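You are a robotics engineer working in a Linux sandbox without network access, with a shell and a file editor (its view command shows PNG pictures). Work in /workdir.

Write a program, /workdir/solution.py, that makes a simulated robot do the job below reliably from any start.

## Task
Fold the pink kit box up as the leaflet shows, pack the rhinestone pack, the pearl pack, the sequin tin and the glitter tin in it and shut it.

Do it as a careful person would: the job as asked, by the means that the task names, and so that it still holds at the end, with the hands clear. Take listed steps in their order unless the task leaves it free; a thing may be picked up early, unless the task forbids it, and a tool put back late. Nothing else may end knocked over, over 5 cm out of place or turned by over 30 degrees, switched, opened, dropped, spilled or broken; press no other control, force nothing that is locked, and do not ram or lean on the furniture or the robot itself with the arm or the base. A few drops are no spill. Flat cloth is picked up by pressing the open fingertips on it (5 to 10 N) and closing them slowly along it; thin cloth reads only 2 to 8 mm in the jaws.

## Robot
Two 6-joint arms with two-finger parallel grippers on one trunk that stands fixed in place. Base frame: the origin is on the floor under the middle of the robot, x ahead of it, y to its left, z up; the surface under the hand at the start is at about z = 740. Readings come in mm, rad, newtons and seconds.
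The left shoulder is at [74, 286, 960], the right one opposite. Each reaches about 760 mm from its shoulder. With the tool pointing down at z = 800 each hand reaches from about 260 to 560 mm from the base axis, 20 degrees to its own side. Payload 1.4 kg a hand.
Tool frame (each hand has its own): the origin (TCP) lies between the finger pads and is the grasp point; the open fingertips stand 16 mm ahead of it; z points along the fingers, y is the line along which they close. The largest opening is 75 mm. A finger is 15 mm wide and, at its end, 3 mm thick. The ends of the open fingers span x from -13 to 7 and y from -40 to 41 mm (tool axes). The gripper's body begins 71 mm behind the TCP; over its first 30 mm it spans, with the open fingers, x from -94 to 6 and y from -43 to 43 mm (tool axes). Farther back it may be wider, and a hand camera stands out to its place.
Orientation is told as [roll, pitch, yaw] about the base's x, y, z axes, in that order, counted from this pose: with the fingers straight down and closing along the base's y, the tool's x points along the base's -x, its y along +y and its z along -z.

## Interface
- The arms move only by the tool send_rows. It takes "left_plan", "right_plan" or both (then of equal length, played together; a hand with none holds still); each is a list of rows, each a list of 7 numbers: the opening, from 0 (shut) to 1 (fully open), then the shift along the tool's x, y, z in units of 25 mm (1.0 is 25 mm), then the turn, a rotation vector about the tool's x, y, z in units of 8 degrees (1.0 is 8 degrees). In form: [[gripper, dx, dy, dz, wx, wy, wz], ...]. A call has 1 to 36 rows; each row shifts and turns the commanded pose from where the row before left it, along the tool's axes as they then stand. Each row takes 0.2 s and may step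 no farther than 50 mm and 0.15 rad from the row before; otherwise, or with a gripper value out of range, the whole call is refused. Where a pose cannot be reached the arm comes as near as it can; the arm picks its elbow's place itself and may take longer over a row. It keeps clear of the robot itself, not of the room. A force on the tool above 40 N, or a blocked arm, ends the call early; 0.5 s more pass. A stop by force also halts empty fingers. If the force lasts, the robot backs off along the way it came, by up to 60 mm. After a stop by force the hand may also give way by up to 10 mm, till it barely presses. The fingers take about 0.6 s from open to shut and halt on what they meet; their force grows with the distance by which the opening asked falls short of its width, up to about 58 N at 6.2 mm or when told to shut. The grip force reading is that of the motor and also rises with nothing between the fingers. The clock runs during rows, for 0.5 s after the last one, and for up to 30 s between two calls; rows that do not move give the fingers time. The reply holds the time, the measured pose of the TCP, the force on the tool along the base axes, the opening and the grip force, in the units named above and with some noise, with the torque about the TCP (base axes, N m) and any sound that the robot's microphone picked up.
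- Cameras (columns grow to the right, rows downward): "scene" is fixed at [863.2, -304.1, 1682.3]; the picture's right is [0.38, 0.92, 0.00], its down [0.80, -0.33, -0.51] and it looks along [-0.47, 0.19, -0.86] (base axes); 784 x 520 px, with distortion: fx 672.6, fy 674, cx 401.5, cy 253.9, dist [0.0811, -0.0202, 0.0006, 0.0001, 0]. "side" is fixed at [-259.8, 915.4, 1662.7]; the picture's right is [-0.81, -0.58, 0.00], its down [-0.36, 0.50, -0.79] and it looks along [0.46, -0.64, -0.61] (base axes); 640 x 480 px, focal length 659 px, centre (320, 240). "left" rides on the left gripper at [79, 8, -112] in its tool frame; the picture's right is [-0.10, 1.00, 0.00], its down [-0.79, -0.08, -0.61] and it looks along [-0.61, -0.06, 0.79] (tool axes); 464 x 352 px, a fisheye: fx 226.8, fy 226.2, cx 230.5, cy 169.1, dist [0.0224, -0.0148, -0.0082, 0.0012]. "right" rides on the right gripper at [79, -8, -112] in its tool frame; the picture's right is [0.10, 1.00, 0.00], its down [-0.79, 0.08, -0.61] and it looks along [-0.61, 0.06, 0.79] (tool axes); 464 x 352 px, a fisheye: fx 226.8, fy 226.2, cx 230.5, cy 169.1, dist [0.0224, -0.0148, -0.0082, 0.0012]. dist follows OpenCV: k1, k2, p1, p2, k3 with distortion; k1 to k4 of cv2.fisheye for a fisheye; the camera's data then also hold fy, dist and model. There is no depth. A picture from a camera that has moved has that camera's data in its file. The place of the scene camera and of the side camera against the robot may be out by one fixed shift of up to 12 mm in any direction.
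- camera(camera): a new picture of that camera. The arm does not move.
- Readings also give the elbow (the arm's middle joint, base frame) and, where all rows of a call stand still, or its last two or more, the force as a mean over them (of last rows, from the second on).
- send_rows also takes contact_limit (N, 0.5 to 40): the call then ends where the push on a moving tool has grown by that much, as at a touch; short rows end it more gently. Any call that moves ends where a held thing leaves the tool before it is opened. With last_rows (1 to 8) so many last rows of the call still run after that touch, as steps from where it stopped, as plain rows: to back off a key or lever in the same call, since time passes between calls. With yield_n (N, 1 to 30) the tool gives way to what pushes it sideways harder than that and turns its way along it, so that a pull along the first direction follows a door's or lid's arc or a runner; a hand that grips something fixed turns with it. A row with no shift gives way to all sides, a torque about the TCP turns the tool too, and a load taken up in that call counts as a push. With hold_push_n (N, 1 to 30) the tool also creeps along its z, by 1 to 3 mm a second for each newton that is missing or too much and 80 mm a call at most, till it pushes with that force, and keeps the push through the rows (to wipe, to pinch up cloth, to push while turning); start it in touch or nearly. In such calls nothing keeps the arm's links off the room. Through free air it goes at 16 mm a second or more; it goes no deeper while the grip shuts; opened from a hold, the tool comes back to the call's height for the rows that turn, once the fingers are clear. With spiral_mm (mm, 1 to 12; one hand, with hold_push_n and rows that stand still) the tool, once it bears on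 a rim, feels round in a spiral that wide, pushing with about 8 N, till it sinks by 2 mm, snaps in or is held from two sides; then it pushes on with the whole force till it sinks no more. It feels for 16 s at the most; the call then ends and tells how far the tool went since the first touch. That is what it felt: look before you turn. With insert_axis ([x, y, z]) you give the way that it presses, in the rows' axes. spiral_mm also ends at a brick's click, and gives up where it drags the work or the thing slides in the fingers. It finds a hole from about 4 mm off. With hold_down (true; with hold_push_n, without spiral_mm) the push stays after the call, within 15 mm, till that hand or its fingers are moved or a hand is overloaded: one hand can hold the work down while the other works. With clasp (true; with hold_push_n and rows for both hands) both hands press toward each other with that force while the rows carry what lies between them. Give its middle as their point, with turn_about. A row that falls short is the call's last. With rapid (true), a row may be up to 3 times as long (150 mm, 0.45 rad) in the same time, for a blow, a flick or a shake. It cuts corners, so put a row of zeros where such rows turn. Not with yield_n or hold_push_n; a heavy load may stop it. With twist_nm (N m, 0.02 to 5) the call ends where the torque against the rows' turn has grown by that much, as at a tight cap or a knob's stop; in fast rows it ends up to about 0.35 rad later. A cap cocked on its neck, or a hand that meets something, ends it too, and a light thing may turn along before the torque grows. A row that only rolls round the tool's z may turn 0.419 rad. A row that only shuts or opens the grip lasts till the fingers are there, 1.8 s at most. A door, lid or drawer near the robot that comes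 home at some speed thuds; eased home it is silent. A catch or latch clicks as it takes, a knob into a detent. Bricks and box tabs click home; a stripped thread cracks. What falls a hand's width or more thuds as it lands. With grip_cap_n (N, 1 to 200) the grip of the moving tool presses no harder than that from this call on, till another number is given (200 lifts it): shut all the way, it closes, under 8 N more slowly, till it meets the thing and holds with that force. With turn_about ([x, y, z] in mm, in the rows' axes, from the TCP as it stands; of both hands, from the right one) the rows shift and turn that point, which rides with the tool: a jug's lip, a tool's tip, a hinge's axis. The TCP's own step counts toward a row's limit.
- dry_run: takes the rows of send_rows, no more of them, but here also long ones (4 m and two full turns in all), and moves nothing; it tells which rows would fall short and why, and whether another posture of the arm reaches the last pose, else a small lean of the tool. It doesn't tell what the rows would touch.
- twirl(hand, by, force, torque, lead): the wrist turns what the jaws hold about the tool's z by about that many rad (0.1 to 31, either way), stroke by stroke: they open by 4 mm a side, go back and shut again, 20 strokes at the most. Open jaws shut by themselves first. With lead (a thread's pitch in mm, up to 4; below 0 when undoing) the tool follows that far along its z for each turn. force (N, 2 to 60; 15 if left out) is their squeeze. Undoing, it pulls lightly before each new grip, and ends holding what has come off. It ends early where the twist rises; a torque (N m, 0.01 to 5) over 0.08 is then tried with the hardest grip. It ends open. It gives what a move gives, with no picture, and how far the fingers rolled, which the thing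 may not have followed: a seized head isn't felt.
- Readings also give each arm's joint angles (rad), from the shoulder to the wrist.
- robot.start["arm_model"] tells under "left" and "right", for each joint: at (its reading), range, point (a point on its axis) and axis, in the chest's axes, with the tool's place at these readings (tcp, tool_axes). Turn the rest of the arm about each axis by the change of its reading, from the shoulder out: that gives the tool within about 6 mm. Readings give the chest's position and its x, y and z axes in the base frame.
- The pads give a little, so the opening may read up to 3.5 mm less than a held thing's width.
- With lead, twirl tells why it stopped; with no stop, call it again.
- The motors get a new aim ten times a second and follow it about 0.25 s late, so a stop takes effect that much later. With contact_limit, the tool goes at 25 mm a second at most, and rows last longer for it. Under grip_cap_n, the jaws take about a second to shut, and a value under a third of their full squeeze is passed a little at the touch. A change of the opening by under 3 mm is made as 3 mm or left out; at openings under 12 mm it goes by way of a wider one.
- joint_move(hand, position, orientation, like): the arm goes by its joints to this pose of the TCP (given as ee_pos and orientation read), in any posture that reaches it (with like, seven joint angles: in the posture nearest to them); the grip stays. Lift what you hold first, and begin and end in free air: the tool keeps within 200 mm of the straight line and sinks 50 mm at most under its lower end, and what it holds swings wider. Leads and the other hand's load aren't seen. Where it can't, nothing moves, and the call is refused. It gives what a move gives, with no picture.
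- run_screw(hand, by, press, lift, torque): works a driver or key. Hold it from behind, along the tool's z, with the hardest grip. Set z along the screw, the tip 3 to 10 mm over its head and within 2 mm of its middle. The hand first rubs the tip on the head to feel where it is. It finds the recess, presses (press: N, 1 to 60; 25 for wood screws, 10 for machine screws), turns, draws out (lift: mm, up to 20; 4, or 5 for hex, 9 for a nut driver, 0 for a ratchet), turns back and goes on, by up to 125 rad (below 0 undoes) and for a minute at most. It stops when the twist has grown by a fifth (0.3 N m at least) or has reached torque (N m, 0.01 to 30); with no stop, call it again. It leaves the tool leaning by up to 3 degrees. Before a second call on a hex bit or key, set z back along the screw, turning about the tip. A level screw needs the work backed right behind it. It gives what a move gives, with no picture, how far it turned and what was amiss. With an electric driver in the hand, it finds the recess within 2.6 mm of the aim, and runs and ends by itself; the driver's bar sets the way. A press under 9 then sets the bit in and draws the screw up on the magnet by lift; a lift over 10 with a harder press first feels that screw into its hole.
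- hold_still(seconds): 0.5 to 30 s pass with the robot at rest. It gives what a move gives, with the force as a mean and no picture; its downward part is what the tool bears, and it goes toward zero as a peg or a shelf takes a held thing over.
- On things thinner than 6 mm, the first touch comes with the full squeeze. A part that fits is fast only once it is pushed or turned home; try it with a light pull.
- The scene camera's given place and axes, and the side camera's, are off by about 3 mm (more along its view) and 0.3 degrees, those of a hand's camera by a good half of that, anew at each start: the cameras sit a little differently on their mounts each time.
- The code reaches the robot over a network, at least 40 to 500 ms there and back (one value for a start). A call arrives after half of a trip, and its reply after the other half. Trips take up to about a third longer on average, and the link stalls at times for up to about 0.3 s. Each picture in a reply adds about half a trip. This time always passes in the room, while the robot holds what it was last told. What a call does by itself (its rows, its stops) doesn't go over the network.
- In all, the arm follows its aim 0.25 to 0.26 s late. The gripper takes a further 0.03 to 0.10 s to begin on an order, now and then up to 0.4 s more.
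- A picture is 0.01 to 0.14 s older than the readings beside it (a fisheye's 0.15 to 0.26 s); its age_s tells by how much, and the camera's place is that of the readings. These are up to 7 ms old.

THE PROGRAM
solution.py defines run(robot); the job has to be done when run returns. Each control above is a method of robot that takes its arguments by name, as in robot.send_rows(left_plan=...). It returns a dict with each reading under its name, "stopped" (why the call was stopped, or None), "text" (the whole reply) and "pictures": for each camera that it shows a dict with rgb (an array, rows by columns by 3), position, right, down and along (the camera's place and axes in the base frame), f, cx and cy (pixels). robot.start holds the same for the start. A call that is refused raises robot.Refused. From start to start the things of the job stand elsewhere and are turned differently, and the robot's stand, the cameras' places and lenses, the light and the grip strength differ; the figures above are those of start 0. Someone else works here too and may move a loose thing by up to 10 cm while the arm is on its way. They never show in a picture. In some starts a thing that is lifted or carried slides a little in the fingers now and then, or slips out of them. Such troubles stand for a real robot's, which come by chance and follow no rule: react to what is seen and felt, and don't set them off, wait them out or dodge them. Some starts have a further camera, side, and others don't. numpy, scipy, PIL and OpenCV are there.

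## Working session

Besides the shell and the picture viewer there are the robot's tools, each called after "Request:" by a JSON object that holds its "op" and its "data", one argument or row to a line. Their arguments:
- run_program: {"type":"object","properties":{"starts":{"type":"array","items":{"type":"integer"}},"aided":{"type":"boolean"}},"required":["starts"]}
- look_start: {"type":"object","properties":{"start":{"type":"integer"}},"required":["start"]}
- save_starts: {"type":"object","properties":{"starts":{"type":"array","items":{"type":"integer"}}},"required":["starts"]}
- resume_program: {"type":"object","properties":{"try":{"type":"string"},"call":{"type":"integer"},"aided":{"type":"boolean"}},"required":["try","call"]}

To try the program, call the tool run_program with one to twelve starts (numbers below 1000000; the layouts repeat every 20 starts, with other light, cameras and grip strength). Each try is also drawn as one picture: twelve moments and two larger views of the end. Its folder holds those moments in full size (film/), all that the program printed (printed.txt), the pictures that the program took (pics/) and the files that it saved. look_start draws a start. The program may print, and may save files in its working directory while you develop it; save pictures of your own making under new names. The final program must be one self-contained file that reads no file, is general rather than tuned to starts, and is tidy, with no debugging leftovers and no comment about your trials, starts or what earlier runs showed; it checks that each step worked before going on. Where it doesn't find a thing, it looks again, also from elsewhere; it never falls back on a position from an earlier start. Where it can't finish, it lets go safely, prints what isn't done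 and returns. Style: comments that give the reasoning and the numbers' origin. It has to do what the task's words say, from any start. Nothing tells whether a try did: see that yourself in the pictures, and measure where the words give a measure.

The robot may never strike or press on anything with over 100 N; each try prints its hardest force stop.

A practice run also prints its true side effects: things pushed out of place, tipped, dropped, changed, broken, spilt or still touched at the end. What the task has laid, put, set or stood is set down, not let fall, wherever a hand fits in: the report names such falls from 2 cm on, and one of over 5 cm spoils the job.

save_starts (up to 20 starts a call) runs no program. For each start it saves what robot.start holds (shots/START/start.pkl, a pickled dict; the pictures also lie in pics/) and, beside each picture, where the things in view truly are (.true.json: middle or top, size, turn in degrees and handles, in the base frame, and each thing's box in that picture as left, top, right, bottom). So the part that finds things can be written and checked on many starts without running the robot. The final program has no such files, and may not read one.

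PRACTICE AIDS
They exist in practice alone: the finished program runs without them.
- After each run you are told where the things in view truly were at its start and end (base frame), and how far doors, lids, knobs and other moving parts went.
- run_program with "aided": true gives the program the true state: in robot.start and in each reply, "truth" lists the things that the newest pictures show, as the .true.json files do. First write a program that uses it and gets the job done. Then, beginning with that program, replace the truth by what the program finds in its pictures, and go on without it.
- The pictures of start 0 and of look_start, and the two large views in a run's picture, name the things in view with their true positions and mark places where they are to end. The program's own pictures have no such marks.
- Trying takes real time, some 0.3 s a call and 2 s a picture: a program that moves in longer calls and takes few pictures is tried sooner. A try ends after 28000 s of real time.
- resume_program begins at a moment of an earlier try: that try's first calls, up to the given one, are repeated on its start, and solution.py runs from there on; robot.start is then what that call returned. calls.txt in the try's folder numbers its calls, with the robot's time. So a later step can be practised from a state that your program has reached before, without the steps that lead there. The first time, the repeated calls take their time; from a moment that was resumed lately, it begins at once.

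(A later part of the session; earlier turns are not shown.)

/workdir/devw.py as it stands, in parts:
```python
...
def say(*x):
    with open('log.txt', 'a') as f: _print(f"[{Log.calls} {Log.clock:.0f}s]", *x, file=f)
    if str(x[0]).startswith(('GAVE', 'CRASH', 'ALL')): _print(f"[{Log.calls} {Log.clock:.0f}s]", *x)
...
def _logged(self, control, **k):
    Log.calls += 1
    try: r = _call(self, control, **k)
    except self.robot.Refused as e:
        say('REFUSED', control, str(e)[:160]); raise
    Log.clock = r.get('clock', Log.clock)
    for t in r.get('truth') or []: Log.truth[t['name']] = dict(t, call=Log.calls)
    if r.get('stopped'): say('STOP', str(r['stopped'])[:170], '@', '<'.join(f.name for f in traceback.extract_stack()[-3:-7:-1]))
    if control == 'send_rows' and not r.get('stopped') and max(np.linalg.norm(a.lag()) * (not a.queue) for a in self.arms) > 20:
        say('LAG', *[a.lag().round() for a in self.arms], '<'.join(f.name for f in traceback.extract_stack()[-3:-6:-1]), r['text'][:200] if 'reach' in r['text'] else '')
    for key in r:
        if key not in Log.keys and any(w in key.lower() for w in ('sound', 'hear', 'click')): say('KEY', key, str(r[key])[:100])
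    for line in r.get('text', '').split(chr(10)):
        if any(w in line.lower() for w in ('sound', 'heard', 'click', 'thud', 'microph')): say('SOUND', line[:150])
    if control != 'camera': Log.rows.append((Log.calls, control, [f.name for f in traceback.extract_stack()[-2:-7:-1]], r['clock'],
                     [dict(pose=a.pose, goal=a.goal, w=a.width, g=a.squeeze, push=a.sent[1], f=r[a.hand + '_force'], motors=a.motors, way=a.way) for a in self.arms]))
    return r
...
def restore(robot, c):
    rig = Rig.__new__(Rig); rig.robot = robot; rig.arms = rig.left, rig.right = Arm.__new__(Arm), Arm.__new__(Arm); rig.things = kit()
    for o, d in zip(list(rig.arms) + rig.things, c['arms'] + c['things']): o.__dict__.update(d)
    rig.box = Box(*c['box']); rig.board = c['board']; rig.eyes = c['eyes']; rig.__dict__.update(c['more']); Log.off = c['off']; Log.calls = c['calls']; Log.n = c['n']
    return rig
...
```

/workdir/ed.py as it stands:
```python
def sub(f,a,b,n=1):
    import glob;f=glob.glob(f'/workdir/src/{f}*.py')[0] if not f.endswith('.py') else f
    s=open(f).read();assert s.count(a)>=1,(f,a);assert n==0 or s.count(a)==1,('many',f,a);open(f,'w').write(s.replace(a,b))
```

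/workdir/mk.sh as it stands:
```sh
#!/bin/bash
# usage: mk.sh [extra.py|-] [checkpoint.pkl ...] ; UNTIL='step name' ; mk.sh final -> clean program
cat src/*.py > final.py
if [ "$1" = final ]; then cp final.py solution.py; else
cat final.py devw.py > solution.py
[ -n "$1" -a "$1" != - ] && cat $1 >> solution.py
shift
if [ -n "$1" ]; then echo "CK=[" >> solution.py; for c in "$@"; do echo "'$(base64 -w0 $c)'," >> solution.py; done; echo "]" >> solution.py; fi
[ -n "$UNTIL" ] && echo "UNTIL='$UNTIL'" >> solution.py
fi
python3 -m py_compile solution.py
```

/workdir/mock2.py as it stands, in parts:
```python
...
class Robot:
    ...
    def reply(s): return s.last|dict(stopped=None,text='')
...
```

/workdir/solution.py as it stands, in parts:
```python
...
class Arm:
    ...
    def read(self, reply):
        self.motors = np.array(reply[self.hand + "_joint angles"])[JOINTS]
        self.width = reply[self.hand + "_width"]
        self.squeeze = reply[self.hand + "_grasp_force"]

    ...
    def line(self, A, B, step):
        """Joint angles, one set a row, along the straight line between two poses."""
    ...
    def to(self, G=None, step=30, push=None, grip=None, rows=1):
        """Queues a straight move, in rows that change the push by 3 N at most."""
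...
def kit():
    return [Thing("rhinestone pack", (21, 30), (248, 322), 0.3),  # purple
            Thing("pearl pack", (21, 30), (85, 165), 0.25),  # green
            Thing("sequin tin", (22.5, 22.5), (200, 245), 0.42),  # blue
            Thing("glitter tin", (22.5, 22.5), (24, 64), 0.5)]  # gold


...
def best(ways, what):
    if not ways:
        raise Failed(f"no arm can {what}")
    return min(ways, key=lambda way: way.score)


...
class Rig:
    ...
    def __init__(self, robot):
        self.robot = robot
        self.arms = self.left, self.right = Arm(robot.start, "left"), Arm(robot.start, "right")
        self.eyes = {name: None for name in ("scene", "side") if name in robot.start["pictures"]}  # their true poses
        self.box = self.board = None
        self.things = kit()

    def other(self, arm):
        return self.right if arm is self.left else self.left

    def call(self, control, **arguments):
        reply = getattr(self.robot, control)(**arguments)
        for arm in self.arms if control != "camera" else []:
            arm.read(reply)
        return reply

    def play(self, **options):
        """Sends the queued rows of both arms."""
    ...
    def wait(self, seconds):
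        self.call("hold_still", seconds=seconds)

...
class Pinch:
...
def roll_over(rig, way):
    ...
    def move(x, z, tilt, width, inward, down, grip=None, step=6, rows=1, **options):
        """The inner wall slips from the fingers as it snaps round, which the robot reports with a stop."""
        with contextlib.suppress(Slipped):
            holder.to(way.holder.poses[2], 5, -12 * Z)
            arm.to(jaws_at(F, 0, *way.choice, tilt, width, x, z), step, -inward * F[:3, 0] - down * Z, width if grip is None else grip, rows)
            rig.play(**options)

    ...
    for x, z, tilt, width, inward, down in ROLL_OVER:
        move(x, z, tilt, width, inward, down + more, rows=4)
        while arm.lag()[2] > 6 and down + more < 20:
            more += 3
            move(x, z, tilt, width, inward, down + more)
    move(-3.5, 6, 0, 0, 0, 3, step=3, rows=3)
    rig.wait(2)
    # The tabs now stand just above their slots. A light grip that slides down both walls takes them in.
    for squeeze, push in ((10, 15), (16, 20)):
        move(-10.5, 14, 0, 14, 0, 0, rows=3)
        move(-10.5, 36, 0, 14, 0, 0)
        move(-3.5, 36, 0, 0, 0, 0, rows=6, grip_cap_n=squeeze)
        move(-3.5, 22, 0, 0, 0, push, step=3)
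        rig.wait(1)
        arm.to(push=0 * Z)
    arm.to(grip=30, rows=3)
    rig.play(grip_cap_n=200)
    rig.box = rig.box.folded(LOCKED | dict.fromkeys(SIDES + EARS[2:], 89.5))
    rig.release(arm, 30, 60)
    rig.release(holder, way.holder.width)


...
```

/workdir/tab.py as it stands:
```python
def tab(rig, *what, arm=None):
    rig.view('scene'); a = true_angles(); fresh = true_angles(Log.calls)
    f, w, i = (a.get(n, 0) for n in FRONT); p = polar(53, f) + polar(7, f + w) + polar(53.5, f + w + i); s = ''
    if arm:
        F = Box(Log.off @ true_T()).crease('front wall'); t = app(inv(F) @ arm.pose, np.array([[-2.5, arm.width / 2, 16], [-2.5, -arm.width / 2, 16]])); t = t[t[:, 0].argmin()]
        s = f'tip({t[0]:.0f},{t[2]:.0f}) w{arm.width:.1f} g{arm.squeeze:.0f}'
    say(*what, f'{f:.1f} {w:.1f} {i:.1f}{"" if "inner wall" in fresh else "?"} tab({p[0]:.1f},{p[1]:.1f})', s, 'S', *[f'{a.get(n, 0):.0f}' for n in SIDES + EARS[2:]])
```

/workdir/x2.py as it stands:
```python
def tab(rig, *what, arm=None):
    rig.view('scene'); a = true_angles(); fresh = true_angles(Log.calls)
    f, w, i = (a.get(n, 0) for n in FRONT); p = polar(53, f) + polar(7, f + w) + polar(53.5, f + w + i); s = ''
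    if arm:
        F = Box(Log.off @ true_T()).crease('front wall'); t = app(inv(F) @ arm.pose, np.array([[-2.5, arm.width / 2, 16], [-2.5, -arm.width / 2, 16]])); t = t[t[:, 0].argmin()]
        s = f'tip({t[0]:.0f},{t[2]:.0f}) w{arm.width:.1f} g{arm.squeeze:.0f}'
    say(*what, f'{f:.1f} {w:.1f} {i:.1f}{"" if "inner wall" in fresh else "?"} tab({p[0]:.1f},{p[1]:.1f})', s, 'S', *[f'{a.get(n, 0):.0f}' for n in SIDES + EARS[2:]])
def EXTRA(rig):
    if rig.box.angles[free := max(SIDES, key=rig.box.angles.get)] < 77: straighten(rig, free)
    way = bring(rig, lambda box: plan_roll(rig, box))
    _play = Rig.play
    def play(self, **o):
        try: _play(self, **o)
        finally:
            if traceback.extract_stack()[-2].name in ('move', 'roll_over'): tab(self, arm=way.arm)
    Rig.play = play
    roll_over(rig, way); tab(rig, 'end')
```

```bash
cd /workdir && grep -l -i "heard" runs/*/log.txt runs/*/calls.txt runs/*/printed.txt 2>/dev/null; grep -h -i "heard\|SOUND" runs/049*/log.txt runs/050*/log.txt | head; grep -c SOUND runs/049_start1/solution.py runs/050_start24/solution.py; grep -h "MARK" runs/049_start1/log.txt runs/050_start24/log.txt | cut -c1-200; sed -n '/MARK the inner wall/,+8p' runs/050_start33/log.txt runs/050_start24/log.txt | cut -c1-200
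python3 - <<'E'
from ed import sub
sub('07','''        self.things = kit()

    def other''','''        self.things = kit()
        self.clicks = 0

    def other''')
sub('07','''            arm.read(reply)
        return reply
''','''            arm.read(reply)
        self.clicks += str(reply.get("heard")).count("click")
        return reply
''')
sub('11','''    for squeeze, push in ((10, 15), (16, 20)):
        move(-10.5, 14, 0, 14, 0, 0, rows=3)
        move(-10.5, 36, 0, 14, 0, 0)
        move(-3.5, 36, 0, 0, 0, 0, rows=6, grip_cap_n=squeeze)
        move(-3.5, 22, 0, 0, 0, push, step=3)
        rig.wait(1)
        arm.to(push=0 * Z)
''','''    for squeeze in (7, 7, 10, 7, 10, 14):
        if rig.clicks >= 2:
            break
        move(-10.5, 14, 0, 14, 0, 0, rows=3)
        move(-10.5, 36, 0, 14, 0, 0)
        move(-3.5, 36, 0, 0, 0, 0, rows=8, grip_cap_n=squeeze)
        move(-3.5, 22, 0, 0, 0, min(29, 5 + 1.2 * arm.squeeze), step=3)
        rig.wait(1)
        arm.to(push=0 * Z)
''')
s=open('devw.py').read()
s=s.replace("rig.things = kit()\n","rig.things = kit(); rig.clicks = 0\n")
s=s.replace("""    for line in r.get('text', '').split(chr(10)):
        if any(w in line.lower() for w in ('sound', 'heard', 'click', 'thud', 'microph')): say('SOUND', line[:150])
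""","").replace("say('KEY', key,","say(key,")
open('devw.py','w').write(s)
E
./mk.sh x2.py runs/050_start31/ck_452.pkl runs/050_start26/ck_544.pkl runs/050_start33/ck_448.pkl runs/049_start1/ck_522.pkl
```

```text
runs/051_start31/log.txt
runs/052_start26/log.txt
runs/049_start1/solution.py:1
runs/050_start24/solution.py:1
[115 164s] MARK the sides true: 
[401 718s] MARK the ears true: ls79 rs82
[484 1052s] MARK the front wall true: ls74 lfe92 lbe96 rs73 rfe92 rbe95
[522 1180s] MARK the inner wall true: fw45 wt7 ls81 lfe92 lbe96 rs73 rfe91 rbe95
[568 1280s] MARK the lid flap true: fw90 wt82 iw98 ls89 lfe90 lbe96 rs89 rfe90 rbe94
[646 1419s] MARK the left lid wing true: fw90 wt82 iw98 lf63 ls89 lfe90 lbe95 rs89 rfe90 rbe94
[812 1762s] MARK the right lid wing true: fw90 wt82 iw98 lf63 ls89 lfe90 lbe95 llw92 rs89 rfe90 rbe94
[902 1926s] MARK packing the rhinestone pack true: fw90 wt82 iw98 lf63 ls89 lfe90 lbe95 llw92 rs89 rfe90 rbe94 rlw91
[917 1958s] MARK packing the pearl pack true: fw90 wt82 iw98 lf63 ls89 lfe90 lbe95 llw92 rs89 rfe90 rbe94 rlw91
[932 1994s] MARK packing the sequin tin true: fw90 wt82 iw98 lf63 ls89 lfe90 lbe95 llw92 rs89 rfe90 rbe94 rlw91
[947 2028s] MARK packing the glitter tin true: fw90 wt82 iw98 lf63 ls89 lfe90 lbe95 llw92 rs89 rfe90 rbe94 rlw91
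[968 2069s] MARK shutting the lid true: fw90 wt82 iw98 lf63 ls89 lfe90 lbe95 llw92 rs89 rfe90 rbe94 rlw91
[1022 2193s] MARK end true: fw90 wt82 iw98 bw89 lid94 lf86 ls90 lfe90 lbe90 llw91 rs90 rfe90 rbe90 rlw90
[135 235s] MARK the sides true: 
[360 736s] MARK the ears true: ls82 rs83
[446 1077s] MARK the front wall true: ls75 lfe96 lbe98 rs77 rfe92 rbe90
[475 1158s] MARK the inner wall true: fw51 wt8 iw4 ls82 lfe96 lbe98 rs77 rfe92 rbe90
[510 1247s] MARK the lid flap true: fw90 wt78 iw101 ls89 lfe90 lbe98 rs90 rfe90 rbe90
[598 1446s] MARK the left lid wing true: fw90 wt78 iw101 lf59 ls89 lfe90 lbe97 rs89 rfe90 rbe89
[790 1848s] MARK the right lid wing true: fw90 wt78 iw101 lf59 ls89 lfe90 lbe97 llw89 rs89 rfe90 rbe89
[945 2184s] MARK packing the rhinestone pack true: fw90 wt78 iw101 lf58 ls89 lfe90 lbe97 llw88 rs89 rfe90 rbe89 rlw92
[975 2251s] MARK packing the pearl pack true: fw90 wt78 iw101 lf58 ls89 lfe90 lbe97 llw88 rs89 rfe90 rbe89 rlw92
[1010 2342s] MARK packing the sequin tin true: fw90 wt78 iw101 lf58 ls89 lfe90 lbe92 llw88 rs89 rfe90 rbe89 rlw92
[1028 2384s] MARK packing the glitter tin true: fw90 wt78 iw101 lf58 ls88 lfe90 lbe92 llw88 rs89 rfe90 rbe89 rlw92
[1073 2579s] MARK end true: fw90 wt78 iw101 lf58 ls88 lfe90 lbe92 llw88 rs89 rfe90 rbe89 rlw92
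[448 943s] MARK the inner wall true: fw50 wt2 iw14 ls81 lfe95 lbe92 rs77 rfe97 rbe89
[448 943s]  plan lock_front: r 7 -1 10 right side
[459 978s] LAG [-2.  2. -3.] [ -9.   3. -29.] move<roll_over<lock_front 
[461 982s] STOP stopped in row 4 (right hand): the held thing left the tool; the commanded pose is now the measured one @ move<roll_over<lock_front<run
[461 982s] KEY stopped in row 4 (right hand) the held thing left the tool; the commanded pose is now the measured one
[467 991s] LAG [-2.  1. -3.] [ -5.   1. -20.] move<roll_over<lock_front 
[484 1027s] L47 look_at (382,153,6) e(0,-1,-0) fw=51/52 wt=51/34 iw=61/72 ls=82/81 rs=86/84
[484 1027s]  plan straighten: l 0 right side
[489 1053s]  plan lock_front: r 7 -1 10 right side
[475 1158s] MARK the inner wall true: fw51 wt8 iw4 ls82 lfe96 lbe98 rs77 rfe92 rbe90
[475 1158s]  plan lock_front: r 11 -1 20 right side
[486 1196s] LAG [-6.  2. -6.] [-23.  -7. -37.] move<roll_over<lock_front 
[487 1197s] LAG [-6.  1. -6.] [-22.  -9. -30.] move<roll_over<lock_front 
[488 1199s] LAG [-5.  1. -6.] [-20. -10. -12.] move<roll_over<lock_front 
[489 1201s] LAG [-5.  1. -6.] [-20. -10.  -5.] move<roll_over<lock_front 
[490 1203s] LAG [-6.  2. -6.] [-16. -12.  -2.] move<roll_over<lock_front 
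[510 1247s] L52 look_at (401,79,33) e(-0,-1,0) fw=91/90 wt=81/78 iw=96/101 ls=89/89 rs=90/90
[510 1247s] MARK the lid flap true: fw90 wt78 iw101 ls89 lfe90 lbe98 rs90 rfe90 rbe90
```

Request:
{"op": "resume_program", "data": {
  "try": "050_start33",
  "call": 448,
  "aided": true
}}

```text
start 33: the program ran to its end; ended at 1125 s after 87 calls; force stops 1, the hardest at 40 N; side effects: none; picture: runs/053_start33/film.png
truly, at the start (base frame, mm): pink kit box middle [482.0, 85.0, 750.0], turned -1.0 degrees; rhinestone pack middle [495.0, -371.0, 754.0], turned 96.0 degrees; pink kit box inside top [482.0, 87.0, 752.0], turned -1.0 degrees; pearl pack middle [601.0, -332.0, 758.0], turned -74.0 degrees; sequin tin middle [356.0, -104.0, 758.0], turned -71.0 degrees; glitter tin middle [622.0, -206.0, 758.0], turned 113.0 degrees; pink kit box left side middle [374.0, 87.0, 750.0], turned to -0.0 degrees (shut 90.0, open 0.0); pink kit box left front ear middle [372.0, -25.0, 750.0], turned to -0.0 degrees (shut 90.0, open 0.0); pink kit box left back ear middle [376.0, 200.0, 750.0], turned to 0.0 degrees (shut 90.0, open 0.0); teal project board middle [482.0, 87.0, 744.0], turned -91.0 degrees; pink kit box front wall middle [480.0, -28.0, 750.0], turned to -0.0 degrees (shut 90.0, open 0.0); pink kit box wall top middle [479.0, -58.0, 750.0], turned to -0.0 degrees (shut 90.0, open 0.0); pink kit box inner wall middle [478.0, -87.0, 750.0], turned to 0.0 degrees (shut 90.0, open 0.0); pink kit box back wall middle [484.0, 198.0, 750.0], turned to -0.0 degrees (shut 90.0, open 0.0); pink kit box left lid wing middle [389.0, 312.0, 750.0], turned to 0.0 degrees (shut 90.0, open 0.0); pink kit box right side middle [590.0, 83.0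, 750.0], turned to -0.0 degrees (shut 90.0, open 0.0)
truly, at the end (base frame, mm): pink kit box middle [383.0, 146.0, 750.0], turned 6.0 degrees; rhinestone pack middle [495.0, -371.0, 754.0], turned 96.0 degrees; pink kit box inside top [382.0, 148.0, 752.0], turned 6.0 degrees; pearl pack middle [601.0, -332.0, 758.0], turned -74.0 degrees; sequin tin middle [356.0, -104.0, 758.0], turned -71.0 degrees; glitter tin middle [622.0, -206.0, 758.0], turned 113.0 degrees; pink kit box inner wall middle [392.0, 52.0, 809.0], turned to 71.8 degrees (shut 90.0, open 0.0); pink kit box right back ear middle [428.0, 235.0, 780.0], turned to 89.0 degrees (shut 90.0, open 0.0); pink kit box wall top middle [395.0, 28.0, 796.0], turned to 34.4 degrees (shut 90.0, open 0.0); pink kit box front wall middle [393.0, 44.0, 772.0], turned to 52.3 degrees (shut 90.0, open 0.0); pink kit box left front ear middle [335.0, 56.0, 781.0], turned to 87.7 degrees (shut 90.0, open 0.0); pink kit box right front ear middle [446.0, 69.0, 780.0], turned to 89.6 degrees (shut 90.0, open 0.0); pink kit box right side middle [466.0, 155.0, 777.0], turned to 84.4 degrees (shut 90.0, open 0.0); pink kit box back wall middle [371.0, 259.0, 750.0], turned to -0.0 degrees (shut 90.0, open 0.0); pink kit box left side middle [297.0, 137.0, 777.0], turned to 80.9 degrees (shut 90.0, open 0.0); teal project board middle [482.0, 87.0, 744.0], turned -91.0 degrees
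truly, parts that move: pink kit box left side turns from 90 (shut) to 0 (open) degrees: -0 at the start, -0 to 135.6 on the way, 80.9 at the end; pink kit box left front ear turns from 90 (shut) to 0 (open) degrees: -0 at the start, -2.4 to 159.7 on the way, 87.7 at the end; pink kit box left back ear turns from 90 (shut) to 0 (open) degrees: 0 at the start, -2.4 to 155.9 on the way, 92.1 at the end; pink kit box front wall turns from 90 (shut) to 0 (open) degrees: -0 at the start, -0.1 to 91.2 on the way, 52.3 at the end; pink kit box wall top turns from 90 (shut) to 0 (open) degrees: -0 at the start, -0.3 to 60.8 on the way, 34.4 at the end; pink kit box inner wall turns from 90 (shut) to 0 (open) degrees: 0 at the start, 0 to 122.6 on the way, 71.8 at the end; pink kit box back wall turns from 90 (shut) to 0 (open) degrees: -0 at the start, -0.5 to 1.8 on the way, -0 at the end; pink kit box left lid wing turns from 90 (shut) to 0 (open) degrees: 0 at the start, 0 to 0.1 on the way, 0 at the end
```

```bash
cd /workdir; cut -d']' -f2- runs/053*/log.txt
```

```text
  plan EXTRA: r 7 -1 10 right side
 49.6 2.2 13.8? tab(60.8,94.6) tip(426,161) w0.0 g41 S 81 90 95 97
 90.7 8.0 22.0 tab(-29.0,105.9) tip(-12,85) w64.9 g0 S 81 90 95 98
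 91.0 21.6 33.6 tab(-48.1,89.2) tip(-25,78) w64.8 g0 S 81 90 95 104
 91.2 44.0 39.2 tab(-59.3,63.1) tip(-32,61) w64.7 g0 S 81 90 97 109
 91.0 42.0 62.0 tab(-57.4,44.3) tip(-31,53) w53.9 g0 S 83 90 96 106
 90.8 38.1 79.4 tab(-52.2,33.1) tip(-29,46) w54.0 g0 S 83 90 94 102
 88.9 35.8 106.0 tab(-36.9,17.3) tip(-33,23) w35.9 g8 S 85 90 89 93
 STOP stopped in row 4 (right hand): the held thing left the tool; the commanded pose is now the measured one @ play<move<roll_over<EXTRA
 89.4 40.0 113.6 tab(-28.2,10.7) tip(-28,3) w29.8 g1 S 86 90 90 90
 STOP stopped in row 4 (right hand): the held thing left the tool; the commanded pose is now the measured one @ play<move<roll_over<EXTRA
 90.4 45.1 122.0 tab(-16.9,5.7) tip(-20,3) w19.0 g2 S 87 90 90 90
 90.6 56.8 122.5 tab(-6.5,3.3) tip(-8,2) w8.2 g54 S 88 90 90 90
 90.4 50.9 122.0 tab(-12.1,4.2) tip(-13,11) w14.1 g2 S 88 92 90 90
 90.3 49.7 121.4 tab(-13.6,4.6) tip(-12,23) w14.0 g2 S 88 92 90 90
 90.5 54.9 121.5 tab(-9.1,3.6) tip(-9,27) w10.3 g5 S 88 92 90 90
 90.5 58.1 121.2 tab(-6.6,3.1) tip(-6,10) w8.8 g26 S 88 92 90 90
 90.3 55.7 118.9 tab(-10.8,3.6) tip(-11,11) w12.8 g0 S 88 90 90 90
 90.3 52.9 120.0 tab(-12.2,4.1) tip(-11,24) w12.9 g2 S 88 92 90 90
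 90.4 53.6 121.3 tab(-10.4,3.8) tip(-10,28) w11.3 g3 S 88 92 90 90
 90.5 57.1 120.5 tab(-8.1,3.3) tip(-8,11) w10.4 g3 S 88 90 90 90
 90.2 53.8 119.1 tab(-12.3,4.0) tip(-12,10) w14.6 g1 S 88 90 90 90
 90.3 51.5 120.9 tab(-12.6,4.3) tip(-11,24) w13.0 g3 S 88 92 90 90
 90.5 56.2 121.1 tab(-8.4,3.4) tip(-8,26) w9.9 g6 S 88 92 90 90
 90.5 58.8 120.6 tab(-6.6,3.1) tip(-7,18) w8.5 g26 S 88 92 90 90
 90.2 55.4 118.3 tab(-11.6,3.8) tip(-11,18) w12.7 g2 S 88 90 90 90
 90.1 53.4 118.9 tab(-12.8,4.1) tip(-11,28) w12.8 g3 S 88 92 90 90
 90.3 52.8 120.3 tab(-12.0,4.1) tip(-11,32) w11.8 g3 S 88 92 90 90
 90.5 57.4 120.3 tab(-8.1,3.2) tip(-9,10) w10.3 g3 S 88 90 90 90
 90.2 54.4 119.3 tab(-11.6,3.9) tip(-12,8) w14.6 g1 S 88 90 90 90
 90.1 51.2 119.7 tab(-13.9,4.5) tip(-12,25) w14.1 g2 S 88 92 90 90
 90.5 57.0 121.2 tab(-7.6,3.3) tip(-9,29) w9.2 g11 S 88 92 90 90
 90.5 60.0 119.5 tab(-6.6,2.9) tip(-8,14) w9.1 g11 S 88 92 90 90
 90.2 53.9 119.4 tab(-11.9,3.9) tip(-13,12) w13.5 g2 S 88 90 90 90
 90.2 52.6 119.8 tab(-12.7,4.2) tip(-12,24) w13.6 g2 S 88 92 90 90
 90.5 58.4 120.8 tab(-6.7,3.1) tip(-7,24) w8.8 g12 S 88 92 90 90
 90.5 60.5 119.0 tab(-6.6,2.9) tip(-7,12) w9.0 g13 S 88 92 90 90
 89.0 49.4 109.4 tab(-24.5,8.1) tip(-23,17) w30.0 g0 S 88 90 90 90
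 end 52.3 34.4 71.8 tab(-17.0,68.5)  S 81 84 88 90
```

```bash
cd /workdir && grep -n "SOUND" runs/049_start1/solution.py | cut -c1-220; python3 - <<'E'
from ed import sub
sub('11','''ROLL_OVER = [(-8, 80, -22, 65, 1, 0), (-25, 72, -15, 65, 2, 2), (-34, 56, -10, 65, 2, 4), (-32, 42, -5, 55, 1, 6),
''','''FLATTEN = [(-8, 80, -22, 22, 1, 0), (-25, 72, -15, 22, 2, 2), (-34, 58, -10, 22, 1, 4), (-34, 53, 0, 22, 0, 22)]
ROLL_OVER = [(-34, 53, -18, 22, 1, 4), (-34, 53, -12, 60, 1, 4), (-32, 42, -5, 55, 1, 6),
''')
sub('11','''for step in ROLL_OVER] + [''','''for step in FLATTEN + ROLL_OVER] + [''')
sub('11','''    more = 0
    for x, z''','''    for step in FLATTEN:
        move(*step, rows=4)
    rig.wait(4)
    more = 0
    for x, z''')
sub('11','''[(np.eye(4), 90)], [45, 30, 0]))
    return best(pairs, "roll''','''[(np.eye(4), 89)], [45, 30, 0]))
    return best(pairs, "roll''')
E
./mk.sh x2.py runs/050_start31/ck_452.pkl runs/050_start26/ck_544.pkl runs/050_start33/ck_448.pkl runs/049_start1/ck_522.pkl
```

```text
2051:    if r.get('sound') or 'microphone' in r.get('text', ''): say('SOUND', r.get('sound'))
```

Request:
{"op": "resume_program", "data": {
  "try": "050_start33",
  "call": 448,
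  "aided": true
}}

```text
start 33: the program ran to its end; ended at 1002 s after 36 calls; force stops 1, the hardest at 40 N; side effects: none; picture: runs/054_start33/film.png
truly, at the start (base frame, mm): pink kit box middle [482.0, 85.0, 750.0], turned -1.0 degrees; rhinestone pack middle [495.0, -371.0, 754.0], turned 96.0 degrees; pink kit box inside top [482.0, 87.0, 752.0], turned -1.0 degrees; pearl pack middle [601.0, -332.0, 758.0], turned -74.0 degrees; sequin tin middle [356.0, -104.0, 758.0], turned -71.0 degrees; glitter tin middle [622.0, -206.0, 758.0], turned 113.0 degrees; pink kit box left side middle [374.0, 87.0, 750.0], turned to -0.0 degrees (shut 90.0, open 0.0); pink kit box left front ear middle [372.0, -25.0, 750.0], turned to -0.0 degrees (shut 90.0, open 0.0); pink kit box left back ear middle [376.0, 200.0, 750.0], turned to 0.0 degrees (shut 90.0, open 0.0); teal project board middle [482.0, 87.0, 744.0], turned -91.0 degrees; pink kit box front wall middle [480.0, -28.0, 750.0], turned to -0.0 degrees (shut 90.0, open 0.0); pink kit box wall top middle [479.0, -58.0, 750.0], turned to -0.0 degrees (shut 90.0, open 0.0); pink kit box inner wall middle [478.0, -87.0, 750.0], turned to 0.0 degrees (shut 90.0, open 0.0); pink kit box back wall middle [484.0, 198.0, 750.0], turned to -0.0 degrees (shut 90.0, open 0.0); pink kit box left lid wing middle [389.0, 312.0, 750.0], turned to 0.0 degrees (shut 90.0, open 0.0); pink kit box right side middle [590.0, 83.0, 750.0], turned to -0.0 degrees (shut 90.0, open 0.0)
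truly, at the end (base frame, mm): pink kit box middle [382.0, 147.0, 751.0], turned 6.0 degrees; rhinestone pack middle [495.0, -371.0, 754.0], turned 96.0 degrees; pink kit box inside top [382.0, 149.0, 752.0], turned 6.0 degrees; pearl pack middle [601.0, -332.0, 758.0], turned -74.0 degrees; sequin tin middle [356.0, -104.0, 758.0], turned -71.0 degrees; glitter tin middle [622.0, -206.0, 758.0], turned 113.0 degrees; pink kit box left lid wing middle [261.0, 360.0, 751.0], turned to 0.0 degrees (shut 90.0, open 0.0); pink kit box lid flap middle [348.0, 470.0, 751.0], turned to 0.0 degrees (shut 90.0, open 0.0); pink kit box lid middle [359.0, 367.0, 750.0], turned to 0.0 degrees (shut 90.0, open 0.0); pink kit box right lid wing middle [455.0, 381.0, 751.0], turned to 0.6 degrees (shut 90.0, open 0.0); pink kit box left back ear middle [317.0, 223.0, 781.0], turned to 92.0 degrees (shut 90.0, open 0.0); pink kit box back wall middle [370.0, 260.0, 751.0], turned to -0.0 degrees (shut 90.0, open 0.0); pink kit box right back ear middle [428.0, 236.0, 780.0], turned to 89.1 degrees (shut 90.0, open 0.0); pink kit box left side middle [297.0, 138.0, 777.0], turned to 80.9 degrees (shut 90.0, open 0.0); pink kit box right side middle [466.0, 156.0, 777.0], turned to 84.4 degrees (shut 90.0, open 0.0); pink kit box left front ear middle [335.0, 56.0, 781.0], turned to 86.3 degrees (shut 90.0, open 0.0)
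truly, parts that move: pink kit box left side turns from 90 (shut) to 0 (open) degrees: -0 at the start, -0 to 85.5 on the way, 80.9 at the end; pink kit box left front ear turns from 90 (shut) to 0 (open) degrees: -0 at the start, -0 to 99 on the way, 86.3 at the end; pink kit box left back ear turns from 90 (shut) to 0 (open) degrees: 0 at the start, 0 to 92.1 on the way, 92 at the end; pink kit box front wall turns from 90 (shut) to 0 (open) degrees: -0 at the start, -0 to 91.2 on the way, 40.9 at the end; pink kit box wall top turns from 90 (shut) to 0 (open) degrees: -0 at the start, -0 to 66.7 on the way, 37.3 at the end; pink kit box inner wall turns from 90 (shut) to 0 (open) degrees: 0 at the start, 0 to 35 on the way, 16.7 at the end; pink kit box back wall turns from 90 (shut) to 0 (open) degrees: -0 at the start, -0.1 to 0.1 on the way, -0 at the end; pink kit box left lid wing turns from 90 (shut) to 0 (open) degrees: 0 at the start, 0 to 0 on the way, 0 at the end
[478 987s] GAVE UP stopped in row 4 (right hand): the force on the tool passed its limit at 40 N (the readings are from after the stop); the commanded pose is now the measured one
```

```bash
cd /workdir; cut -d']' -f2- runs/054*/log.txt | cut -c1-120
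```

```text
  plan EXTRA: r 11 -1 20 right side
 49.6 2.2 13.8? tab(60.8,94.6) tip(426,161) w0.0 g41 S 81 89 95 97
 90.7 6.5 18.2 tab(-24.5,108.3) tip(-9,84) w21.6 g0 S 81 89 95 97
 91.1 18.6 32.4 tab(-45.6,92.4) tip(-20,76) w21.4 g0 S 81 89 95 107
 91.2 44.2 35.0 tab(-58.8,66.8) tip(-27,64) w21.4 g0 S 81 89 97 108
 91.1 58.5 33.4 tab(-60.5,53.7) tip(-27,55) w21.6 g0 S 84 89 98 108
 91.0 57.5 17.0 tab(-58.7,70.0) tip(-29,64) w21.7 g0 S 83 89 98 103
 91.0 57.0 17.0 tab(-58.5,70.5) tip(-28,64) w21.6 g0 S 83 89 98 103
 90.9 57.0 17.0 tab(-58.4,70.7) tip(-27,63) w21.6 g0 S 83 89 98 103
 91.0 59.3 16.6 tab(-59.1,68.6) tip(-27,62) w21.4 g0 S 83 89 98 103
 91.0 59.3 16.6 tab(-59.1,68.6) tip(-26,61) w21.3 g0 S 83 89 98 103
 90.9 60.1 16.4 tab(-59.2,68.1) tip(-26,61) w21.2 g0 S 83 89 98 103
 STOP stopped in row 4 (right hand): the force on the tool passed its limit at 40 N (the readings are from after the sto
 35.2 51.7 23.6 tab(25.0,87.7) tip(-5,7) w60.4 g0 S 81 88 86 98
 GAVE UP stopped in row 4 (right hand): the force on the tool passed its limit at 40 N (the readings are from after the 
 MARK end true: fw41 wt37 iw17 ls81 lfe86 lbe92 rs84 rfe98 rbe89
```

```bash
cd /workdir; cat src/10_flaps*; for r in 050_start24 050_start26 050_start31 050_start33; do echo $r; sed -n '/MARK the sides/,/MARK the front wall/p' runs/$r/log.txt | grep -v "KEY\|LAG" | cut -d']' -f2- | cut -c1-130 | grep -v "^ *pinch" | awk '{printf "%s |", $0} END {print ""}' | sed 's/ e([^)]*)//g; s/raise_f//g; s/fold_ea//g' | cut -c1-1500; done
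```

```text
# ---------------------------------------------------------------- the sides, the lid's wings and its flap

# A crease springs back to about 0.6 of the angle at which it was held for some seconds.
# Each flap: its length, where along the crease it can be pinched, the angle it is to keep, the angle it is bent to.
# The sides go no farther, as their ears then meet the walls. The wings must pass inside the sides.
Flap = collections.namedtuple("Flap", "length places rest peak")
FLAPS = {"left side": Flap(53, [0, -28, 28, -55, 55], 80, 146), "right side": Flap(53, [0, -28, 28, -55, 55], 80, 146),
         "left lid wing": Flap(45.5, [-10, 5, -25], 87, 152), "right lid wing": Flap(45.5, [10, -5, 25], 87, 152),
         "lid flap": Flap(46.3, [0, -15, 15], 55, 104)}
PIN = 22  # N on the inner fingertip: less lets the blank creep, and the robot stops at 40
STEEP = 34  # from this angle on, a flap's edge slides up a pad that closes on it (friction 0.6)
LEAD = 103  # mm that the command may run ahead of the hand before the robot takes the arm for blocked


def profile(length, angle):
    """A flap seen along its crease: points up its outer face, and last the inner corner of its edge."""
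    along, across = polar(1, angle), polar(1.5, angle + 90)
    return np.vstack([np.outer(np.linspace(0, length, 50), along) - across, length * along + across])


def pin_depth(length, angle):
    """How far inside the crease the inner fingertip stands: close for lifting, far in to leave room for bending over."""
    return min(14 if angle < 20 else 20 if angle < STEEP else 58, 68 - profile(length, angle)[:, 0].max())


def plan_pinch(rig, box, name, gently=False):
    flap, F, angle = FLAPS[name], box.crease(name), box.angles[name]
    depth = pin_depth(flap.length, angle)
    tops = [17] if gently or angle < 3.5 else [36, 30, 24] if angle < STEEP else [32, 26, 20]  # how far the hand tilts
    y, flip, roll, top = grid(flap.places, [1, -1], [0, -12, 12, -24, 24], tops)
    G = np.stack([jaws_at(F, y, flip, roll, tilt, width, x, z) for tilt, width, x, z in
                  ((-2, 75, -depth, 1.5), (top, 55, -depth, 4), (top, 75, -depth, 4), (0, 75, -min(depth, 25), 80))], 1)
    # The board has to back the inner fingertip, and the outer one too while that gropes for a low edge.
    backed = inside(rig.board, app(F, np.column_stack([0 * y + (flap.length if angle < 8 else -depth), y, 0 * y])))
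    k, ways = np.flatnonzero(backed > 14), []
    for arm in rig.arms if len(k) else []:
        arm.touch = TIP
        q = arm.ik(G[k])[0][:, :3]
        pressing = q + arm.give(q, -18 * Z)
        spare = np.minimum(pressing - arm.limits[:, 0], arm.limits[:, 1] - pressing).min((1, 2))
        turn = np.abs(q[:, 0, 5] - arm.q_goal[5]) if gap(arm.goal, F)[0] < 200 else 0
        cost = (0.2 * abs(roll[k]) + 0.02 * abs(y[k] - flap.places[0]) + 0.7 * (max(tops) - top[k]) + 300 * short(spare, 0.06) + turn
                + 1.5 * short(LEAD, arm.lead(q[:, 1], -(PIN if angle < 25 else 18) * Z)) + 0.2 * short(70, arm.lead(q[:, 0], -PIN * Z)))
        ways += rig.ways(arm, G[k], cost, 75, [box], [y[k], flip[k], roll[k], top[k]], but=[name, PANELS[name][0]], push=PIN)[:1]
    return best(ways, f"pinch the {name}")


def plan_flap(rig, box, name):
    """The hardest of the pinches that this flap still needs."""
    angles = [box.angles[name]] + [angle for angle in (10, 30, 70) if angle > box.angles[name] + 5]
    return max((plan_pinch(rig, box.folded({name: angle}), name) for angle in angles), key=lambda way: way.score)


class Pinch:
    """One hand folds a flap: its inner fingertip pins the card down, and the hand tilts and closes about that tip.

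    The card is too light to stay down while a crease bends, so the same hand has to hold it."""

    def __init__(self, rig, name, slips=0):
        # A low edge sits on the very end of the pad. If it has slipped off, it is lifted less far and from lower down.
        self.gently = rig.box.angles[name] < 3.5 or rig.box.angles[name] < 12 and slips % 3 > 0
        way = plan_pinch(rig, rig.box, name, self.gently)
        self.rig, self.name, self.arm = rig, name, way.arm
        self.last_tilt = way.choice[3] - 5 * (self.gently and slips % 3 == 2)
        self.y, self.flip, self.roll, self.top = way.choice
        self.F, self.length, self.angle = rig.box.crease(name), FLAPS[name].length, rig.box.angles[name]
        self.depth = pin_depth(self.length, self.angle)
        edge = profile(self.length, self.angle)
        self.tilt = -2.3 - 0.6 * min(slips, 3) if edge[-2, 1] < 6 else 0  # the outer tip goes down to the board
        self.width = min(72, self.depth + edge[:, 0].max())
        self.inner_tip = app(inv(self.at(0, 75, 0)), app(self.F, [0, self.y, 0]))

    def at(self, tilt, width, depth, up=0):
        return jaws_at(self.F, self.y, self.flip, self.roll, tilt, width, -depth, self.heel(tilt) + up)

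    @staticmethod
    def heel(tilt):
        """The pad's tip rises as the finger, 3 mm thick, rolls on to its back."""
        return 1.5 + 3 * max(0, math.sin(math.radians(tilt)))

    def in_jaws(self, angle, tilt):
        """The flap's profile as (across the jaws, up the pads) from the inner fingertip."""
        return (profile(self.length, angle) - [-self.depth, self.heel(tilt)]) @ spin(2, math.radians(tilt))[:2, :2]

    def press(self, G, step, share, **more):
        """Queues a move with the card pinned. The share is that of the inner finger in bearing the push."""
        arm = self.arm
        arm.touch = self.inner_tip * [1, share * self.width / 75, 1]
        return arm.to(G, step, -Z * PIN * min(1, LEAD / arm.lead(arm.ik(G)[0], -PIN * Z)), **more)

    def hover(self, G):
        distance, angle = gap(self.arm.goal, G)
        if distance < 170 and angle < 0.6 and self.arm.goal[2, 3] > LEVEL + 75:
            with contextlib.suppress(Failed):
                self.arm.to(G, 20, grip=75)
        if not self.arm.queue:
            self.rig.park(self.rig.other(self.arm))
            self.rig.travel(self.arm, G, 75)
        self.rig.play()

    def inspect(self):
        """From straight above, a low flap's angle hardly shows, so a second picture is taken from its inner side."""
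        views = []
        for depths in ((130, 90), (min(self.depth, 25),)):
            depth = next((depth for depth in depths if self.rig.ways(
                self.arm, self.at(0, 75, depth, 75)[None, None], np.zeros(1), 75, [self.rig.box], [])), None)
            if depth is not None:
                self.hover(self.at(0, 75, depth, 75))
                views.append(self.rig.view(self.arm.hand))
        self.rig.look(views, any_angle(self.name))

    def lift(self):
        """The outer pad grips the flap's edge by friction and carries it up as the hand tilts."""
        arm, start = self.arm, self.angle
        edge = self.in_jaws(self.angle, self.tilt)[-2]
        for _ in range(6):  # the jaws follow no step under 3 mm
            self.width -= 3.05
            self.press(self.at(self.tilt, self.width + 1, self.depth - 1), 3, 0.7, grip=self.width, rows=2).to()
            self.rig.play()
            if arm.squeeze >= 9.5:
                break
        bite, weak = edge[0] - self.width, 0
        for self.tilt in np.linspace(self.tilt, self.last_tilt, math.ceil((self.last_tilt - self.tilt) / 5) + 1)[1:]:
            while self.in_jaws(self.angle, self.tilt)[-2, 1] < max(0, edge[1]) and self.angle < 110:
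                self.angle += 0.5
            # The squeeze fades as the flap rises, but closing would knock a low edge off the pad.
            needed = self.in_jaws(self.angle, self.tilt)[-2, 0] - bite
            if not self.gently and (needed < self.width - 2.5 and arm.squeeze < 12 or arm.squeeze < 6.5):
                self.width = max(8, min(needed, self.width - 3.05))
            self.press(self.at(self.tilt, self.width + 1, self.depth - 1), 30, 1, grip=self.width, rows=2).to(rows=3 if self.tilt > 12 else 1)
            self.rig.play()
            weak = weak + 1 if arm.squeeze < 2 else 0
            if weak == 2 and start < 20 or self.gently and arm.squeeze < 6.3:
                break
        while start >= 20 and self.in_jaws(self.angle, self.tilt)[-2, 0] > self.width + 3:  # the edge has slid up the pad
            self.angle += 1

    def bend_over(self, peak):
        """The outer finger pushes the flap's face over, toward the inner one."""
        start, first_tilt, peak = self.angle, self.tilt, max(self.angle + 1, min(peak, 110 + 1.25 * self.depth))
        for angle in np.linspace(start, peak, math.ceil((peak - start) / 6) + 1)[1:]:
            tilt = np.interp(angle, [start, max(105, start + 25)], [first_tilt, self.top])
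            if angle > 110:  # the outer fingertip must stay on the flap
                tilt = min(tilt, heading(self.in_jaws(angle, 0)[31]))
            flap = self.in_jaws(angle, tilt)
            if flap[:, 0].min() < 2:
                break
            self.angle, self.tilt, self.width = angle, tilt, flap[flap[:, 1] > -0.5, 0].max()
            self.press(self.at(tilt, self.width, self.depth), 20, np.interp(angle, [120, 170], [1, 0]), grip=self.width)
        self.rig.play()

    def fold(self, peak, hold):
        rig, arm, start = self.rig, self.arm, self.angle
        opening = min(75, self.width + 9)
        self.hover(self.at(self.tilt, opening, self.depth, 75))
        arm.to(self.at(self.tilt, opening, self.depth, 60), 15, grip=opening).to(self.at(self.tilt, opening, self.depth, 7), 12)
        arm.to(self.at(self.tilt, opening, self.depth, -5), 3).to(rows=2)  # a push that meets nothing would swing the wrist
        self.press(self.at(self.tilt, opening, self.depth), 3, 0.15 if self.tilt < 0 else 1)
        with contextlib.suppress(Stopped):  # the way out is the same, and the next look tells what was gained
            if start < STEEP:
                self.lift()
            if start >= STEEP or start >= 20 and arm.squeeze < 5.5:
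                self.bend_over(peak)
            if start > 12 or arm.squeeze > 2:
                rig.wait(hold)
        rig.box = rig.box.folded({self.name: max(start, min(0.6 * self.angle, 0.65 * (self.angle - 11)))})
        # The flap springs back against the outer finger, so the card stays pinned until the jaws are open.
        tilt = min(30, max(self.tilt, 25) if self.angle > 140 else self.tilt)
        arm.touch = self.inner_tip
        arm.to(self.at(tilt, self.width, self.depth), 10, -10 * Z).to(self.at(tilt, 75, self.depth), 10, grip=75, rows=2)
        arm.to(self.at(min(tilt, 15), 75, self.depth, 8), 12, 0 * Z).to(self.at(0, 75, min(self.depth, 25), 75), 15)
        rig.play()


def raise_flap(rig, name):
    """Pinch by pinch, since each one takes the flap some 40 degrees beyond where it then stays."""
    flap, bends, slips, before = FLAPS[name], 0, 0, -9
    for _ in tries(30, f"the {name} does not stay up"):
        with rig.recovering():
            if rig.box.angles[name] < STEEP or score(lambda box: plan_pinch(rig, box, name), rig.box) == np.inf:
                bring(rig, lambda box: plan_flap(rig, box, name), good=16 if rig.box.angles[name] < 3.5 else 30)
            Pinch(rig, name).inspect()
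            if rig.box.angles[name] >= flap.rest - 2 * max(0, bends - 2):
                return
            slips, before = slips + 1 if rig.box.angles[name] < before + 2.5 else 0, rig.box.angles[name]
            pinch = Pinch(rig, name, slips)
            peak = flap.peak + 5 * max(0, bends - 1)
            bends += pinch.angle > flap.rest - 20
            pinch.fold(peak, 7 + 2 * bends)


def raise_sides(rig):
    """The handier side first: once it is up, the box can be slid by it."""
    for name in sorted(SIDES, key=lambda name: score(lambda box: plan_flap(rig, box, name), rig.box)):
        raise_flap(rig, name)


050_start24
 MARK the sides true:  | L27 inspect (304,219,45) rs=0/-0 | L28 inspect (304,219,45) rs=5/6 | L29 inspect (299,214,45) rs=9/11 | L30 inspect (293,207,44) rs=26/27 | L31 inspect (283,196,44) rs=42/42 | L32 inspect (280,193,43) rs=74/76 | L33 inspect (279,193,43) rs=84/84 | L34 bring (280,193,43) | drag to (399,81,29) | L35 drag (401,77,30) | L36 inspect (401,77,30) ls=0/0 | L37 inspect (400,76,30) ls=9/8 | L38 inspect (405,79,30) ls=24/24 | STOP stopped in row 4 (left hand): the held thing left the tool; the commanded pose is now the measured one @ fold<fold_<l | letting go: stopped in row 4 (left hand): the held thing left the tool; the commanded pose is now the measured one | L39 inspect (407,82,31) ls=35/35 | L40 inspect (414,87,31) ls=61/62 | L41 inspect (414,87,31) ls=81/82 | MARK the ears true: ls82 rs83 |  plan r: l 7 5 22 | L42  (416,86,31) ls=76/76 lbe=84/83 |  plan r: l 1 0 22 | L43  (416,86,31) ls=74/75 lbe=98/98 |  plan r: l 11 3 22 | L44  (415,86,31) rs=76/77 rbe=91/90 |  plan r: r 4 0 22 | L45  (416,86,31) ls=75/76 lfe=97/96 | L46 bring (416,86,31) | drag to (399,81,40) | L47 drag (401,80,40) |  plan r: l 23 7 11 | L48  (401,80,40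) rs=75/77 rfe=93/92 | MARK the front wall true: ls75 lfe96 lbe98 rs77 rfe92 rbe90 |
050_start26
 MARK the sides true:  | L27 inspect (448,172,1) ls=0/-0 | L28 inspect (447,172,1) ls=9/10 | L29 inspect (448,172,1) ls=19/21 | L30 inspect (452,172,1) ls=29/30 | L31 inspect (455,171,1) ls=61/62 | L32 inspect (455,171,1) ls=79/81 | L33 inspect (456,171,1) ls=79/80 | L34 inspect (457,172,1) ls=82/83 | L35 bring (457,171,1) | find pearl bring NO | find sequi bring NO | drag to (403,158,10) | L36 drag (406,159,10) | L37 inspect (405,159,10) rs=0/0 | L38 inspect (406,160,10) rs=7/8 | L39 inspect (402,158,11) rs=19/19 | L40 inspect (396,155,11) rs=30/31 | L41 inspect (385,154,10) rs=39/41 | L42 inspect (384,154,10) rs=70/71 | L43 inspect (383,154,10) rs=79/81 | L44 inspect (382,153,10) rs=80/82 | MARK the ears true: ls82 rs82 |  plan r: l 30 18 11 | L45  (387,154,9) ls=82/83 lbe=3/0 |  plan r: l 25 9 22 | L46  (393,153,7) ls=83/83 lbe=6/7 |  plan r: l 22 4 22 | L47  (395,150,7) ls=82/83 lbe=24/24 |  plan r: l 17 6 22 | L48  (395,150,7) ls=82/83 lbe=25/25 |  plan r: l 17 1 22 | L49  (395,149,7) ls=75/76 lbe=100/101 |  plan r: l 9 2 11 | L50  (395,149,7) rs=68/70 rbe=87/87 |  plan r: l 3 0 22 | L51  (395,149,7) rs=66/68 rbe=97/98 |  plan r: r 7 3 22 | L52  (395,149,7) ls=76/77 lfe=94/93 |  plan r: r 33 17 11 | L53  (396,150,7) rs=77/76 rfe=95/95 | MARK the front wall true: ls77 lfe93 lbe101 rs76 rfe95 rbe97 |
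050_start31
 MARK the sides true:  | L24 inspect (327,167,-0) rs=1/-0 | L25 inspect (328,167,-0) rs=4/4 | L26 inspect (326,167,-1) rs=12/12 | L27 inspect (319,167,-1) rs=24/24 | STOP stopped in row 3 (left hand): the held thing left the tool; the commanded pose is now the measured one @ fold<fold_<l | letting go: stopped in row 3 (left hand): the held thing left the tool; the commanded pose is now the measured one | L28 inspect (312,166,-2) rs=34/36 | L29 inspect (312,166,-2) rs=72/74 | L30 inspect (310,166,-2) rs=81/83 | L31 bring (310,166,-2) | drag to (398,88,9) | L32 drag (399,88,9) | L33 inspect (400,88,9) ls=1/1 | L34 inspect (399,88,9) ls=9/10 | L35 inspect (404,88,9) ls=25/24 | STOP stopped in row 8 (left hand): the held thing left the tool; the commanded pose is now the measured one @ bend_over<fold<fold | L36 inspect (413,91,10) ls=58/60 | L37 inspect (413,91,10) ls=79/80 | L38 inspect (413,91,10) ls=82/83 | MARK the ears true: ls83 rs80 |  plan r: l 10 3 22 | L39  (416,89,9) ls=82/83 lbe=15/22 |  plan r: l 6 3 22 | L40  (417,89,9) ls=73/75 lbe=94/94 | L41 bring (417,89,9) | drag to (398,88,9) | L42 drag (399,86,9) |  plan r: l 33 17 11 | L43  (399,86,9) rs=78/77 rbe=95/95 |  plan r: r 5 2 22 | L44  (399,86,9) ls=75/76 lfe=98/95 | L45 bring (398,86,9) | drag to (368,73,0) | L46 drag (369,71,-0) |  plan r: r 32 16 11 | L47  (369,71,-0) rs=76/77 rfe=97/95 | MARK the front wall true: ls76 lfe95 lbe94 rs77 rfe95 rbe94 |
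050_start33
 MARK the sides true:  | L24 inspect (481,92,-1) ls=1/-0 | L25 inspect (481,92,-1) ls=8/8 | L26 inspect (481,92,-1) ls=18/19 | L27 inspect (481,92,-1) ls=25/25 | STOP stopped in row 10 (left hand): the force on the tool passed its limit at 40 N (the readings are from after the stop); the co | L28 inspect (488,93,0) ls=54/55 | letting go: the left arm does not reach [438. 120. 774.] | L29 inspect (517,97,1) ls=70/71 | letting go: the left arm does not reach [475. 153. 775.] | L30 inspect (536,98,1) ls=81/80 | L31 bring (537,98,1) | drag to (420,167,0) | L32 drag (421,165,-1) | L33 inspect (421,165,-1) rs=0/1 | L34 bring (420,164,-1) | drag to (404,152,0) | L35 drag (405,149,-0) | L36 inspect (405,149,-0) rs=7/8 | L37 inspect (402,149,-0) rs=23/19 | L38 inspect (395,147,0) rs=27/26 | L39 inspect (380,144,1) rs=42/41 | L40 inspect (379,144,1) rs=74/75 | L41 inspect (378,144,1) rs=84/84 | MARK the ears true: ls80 rs84 |  plan r: l 21 10 11 | L42  (379,143,1) ls=73/75 lbe=92/92 |  plan r: l 8 3 11 | L43  (378,143,2) rs=71/72 rbe=90/90 |  plan r: r 9 4 22 | L44  (378,143,2) ls=75/76 lfe=95/95 |  plan r: r 26 12 22 | L45  (378,144,2) rs=76/77 rfe=98/98 | MARK the front wall true: ls73 lfe95 lbe92 rs77 rfe98 rbe90 |
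```

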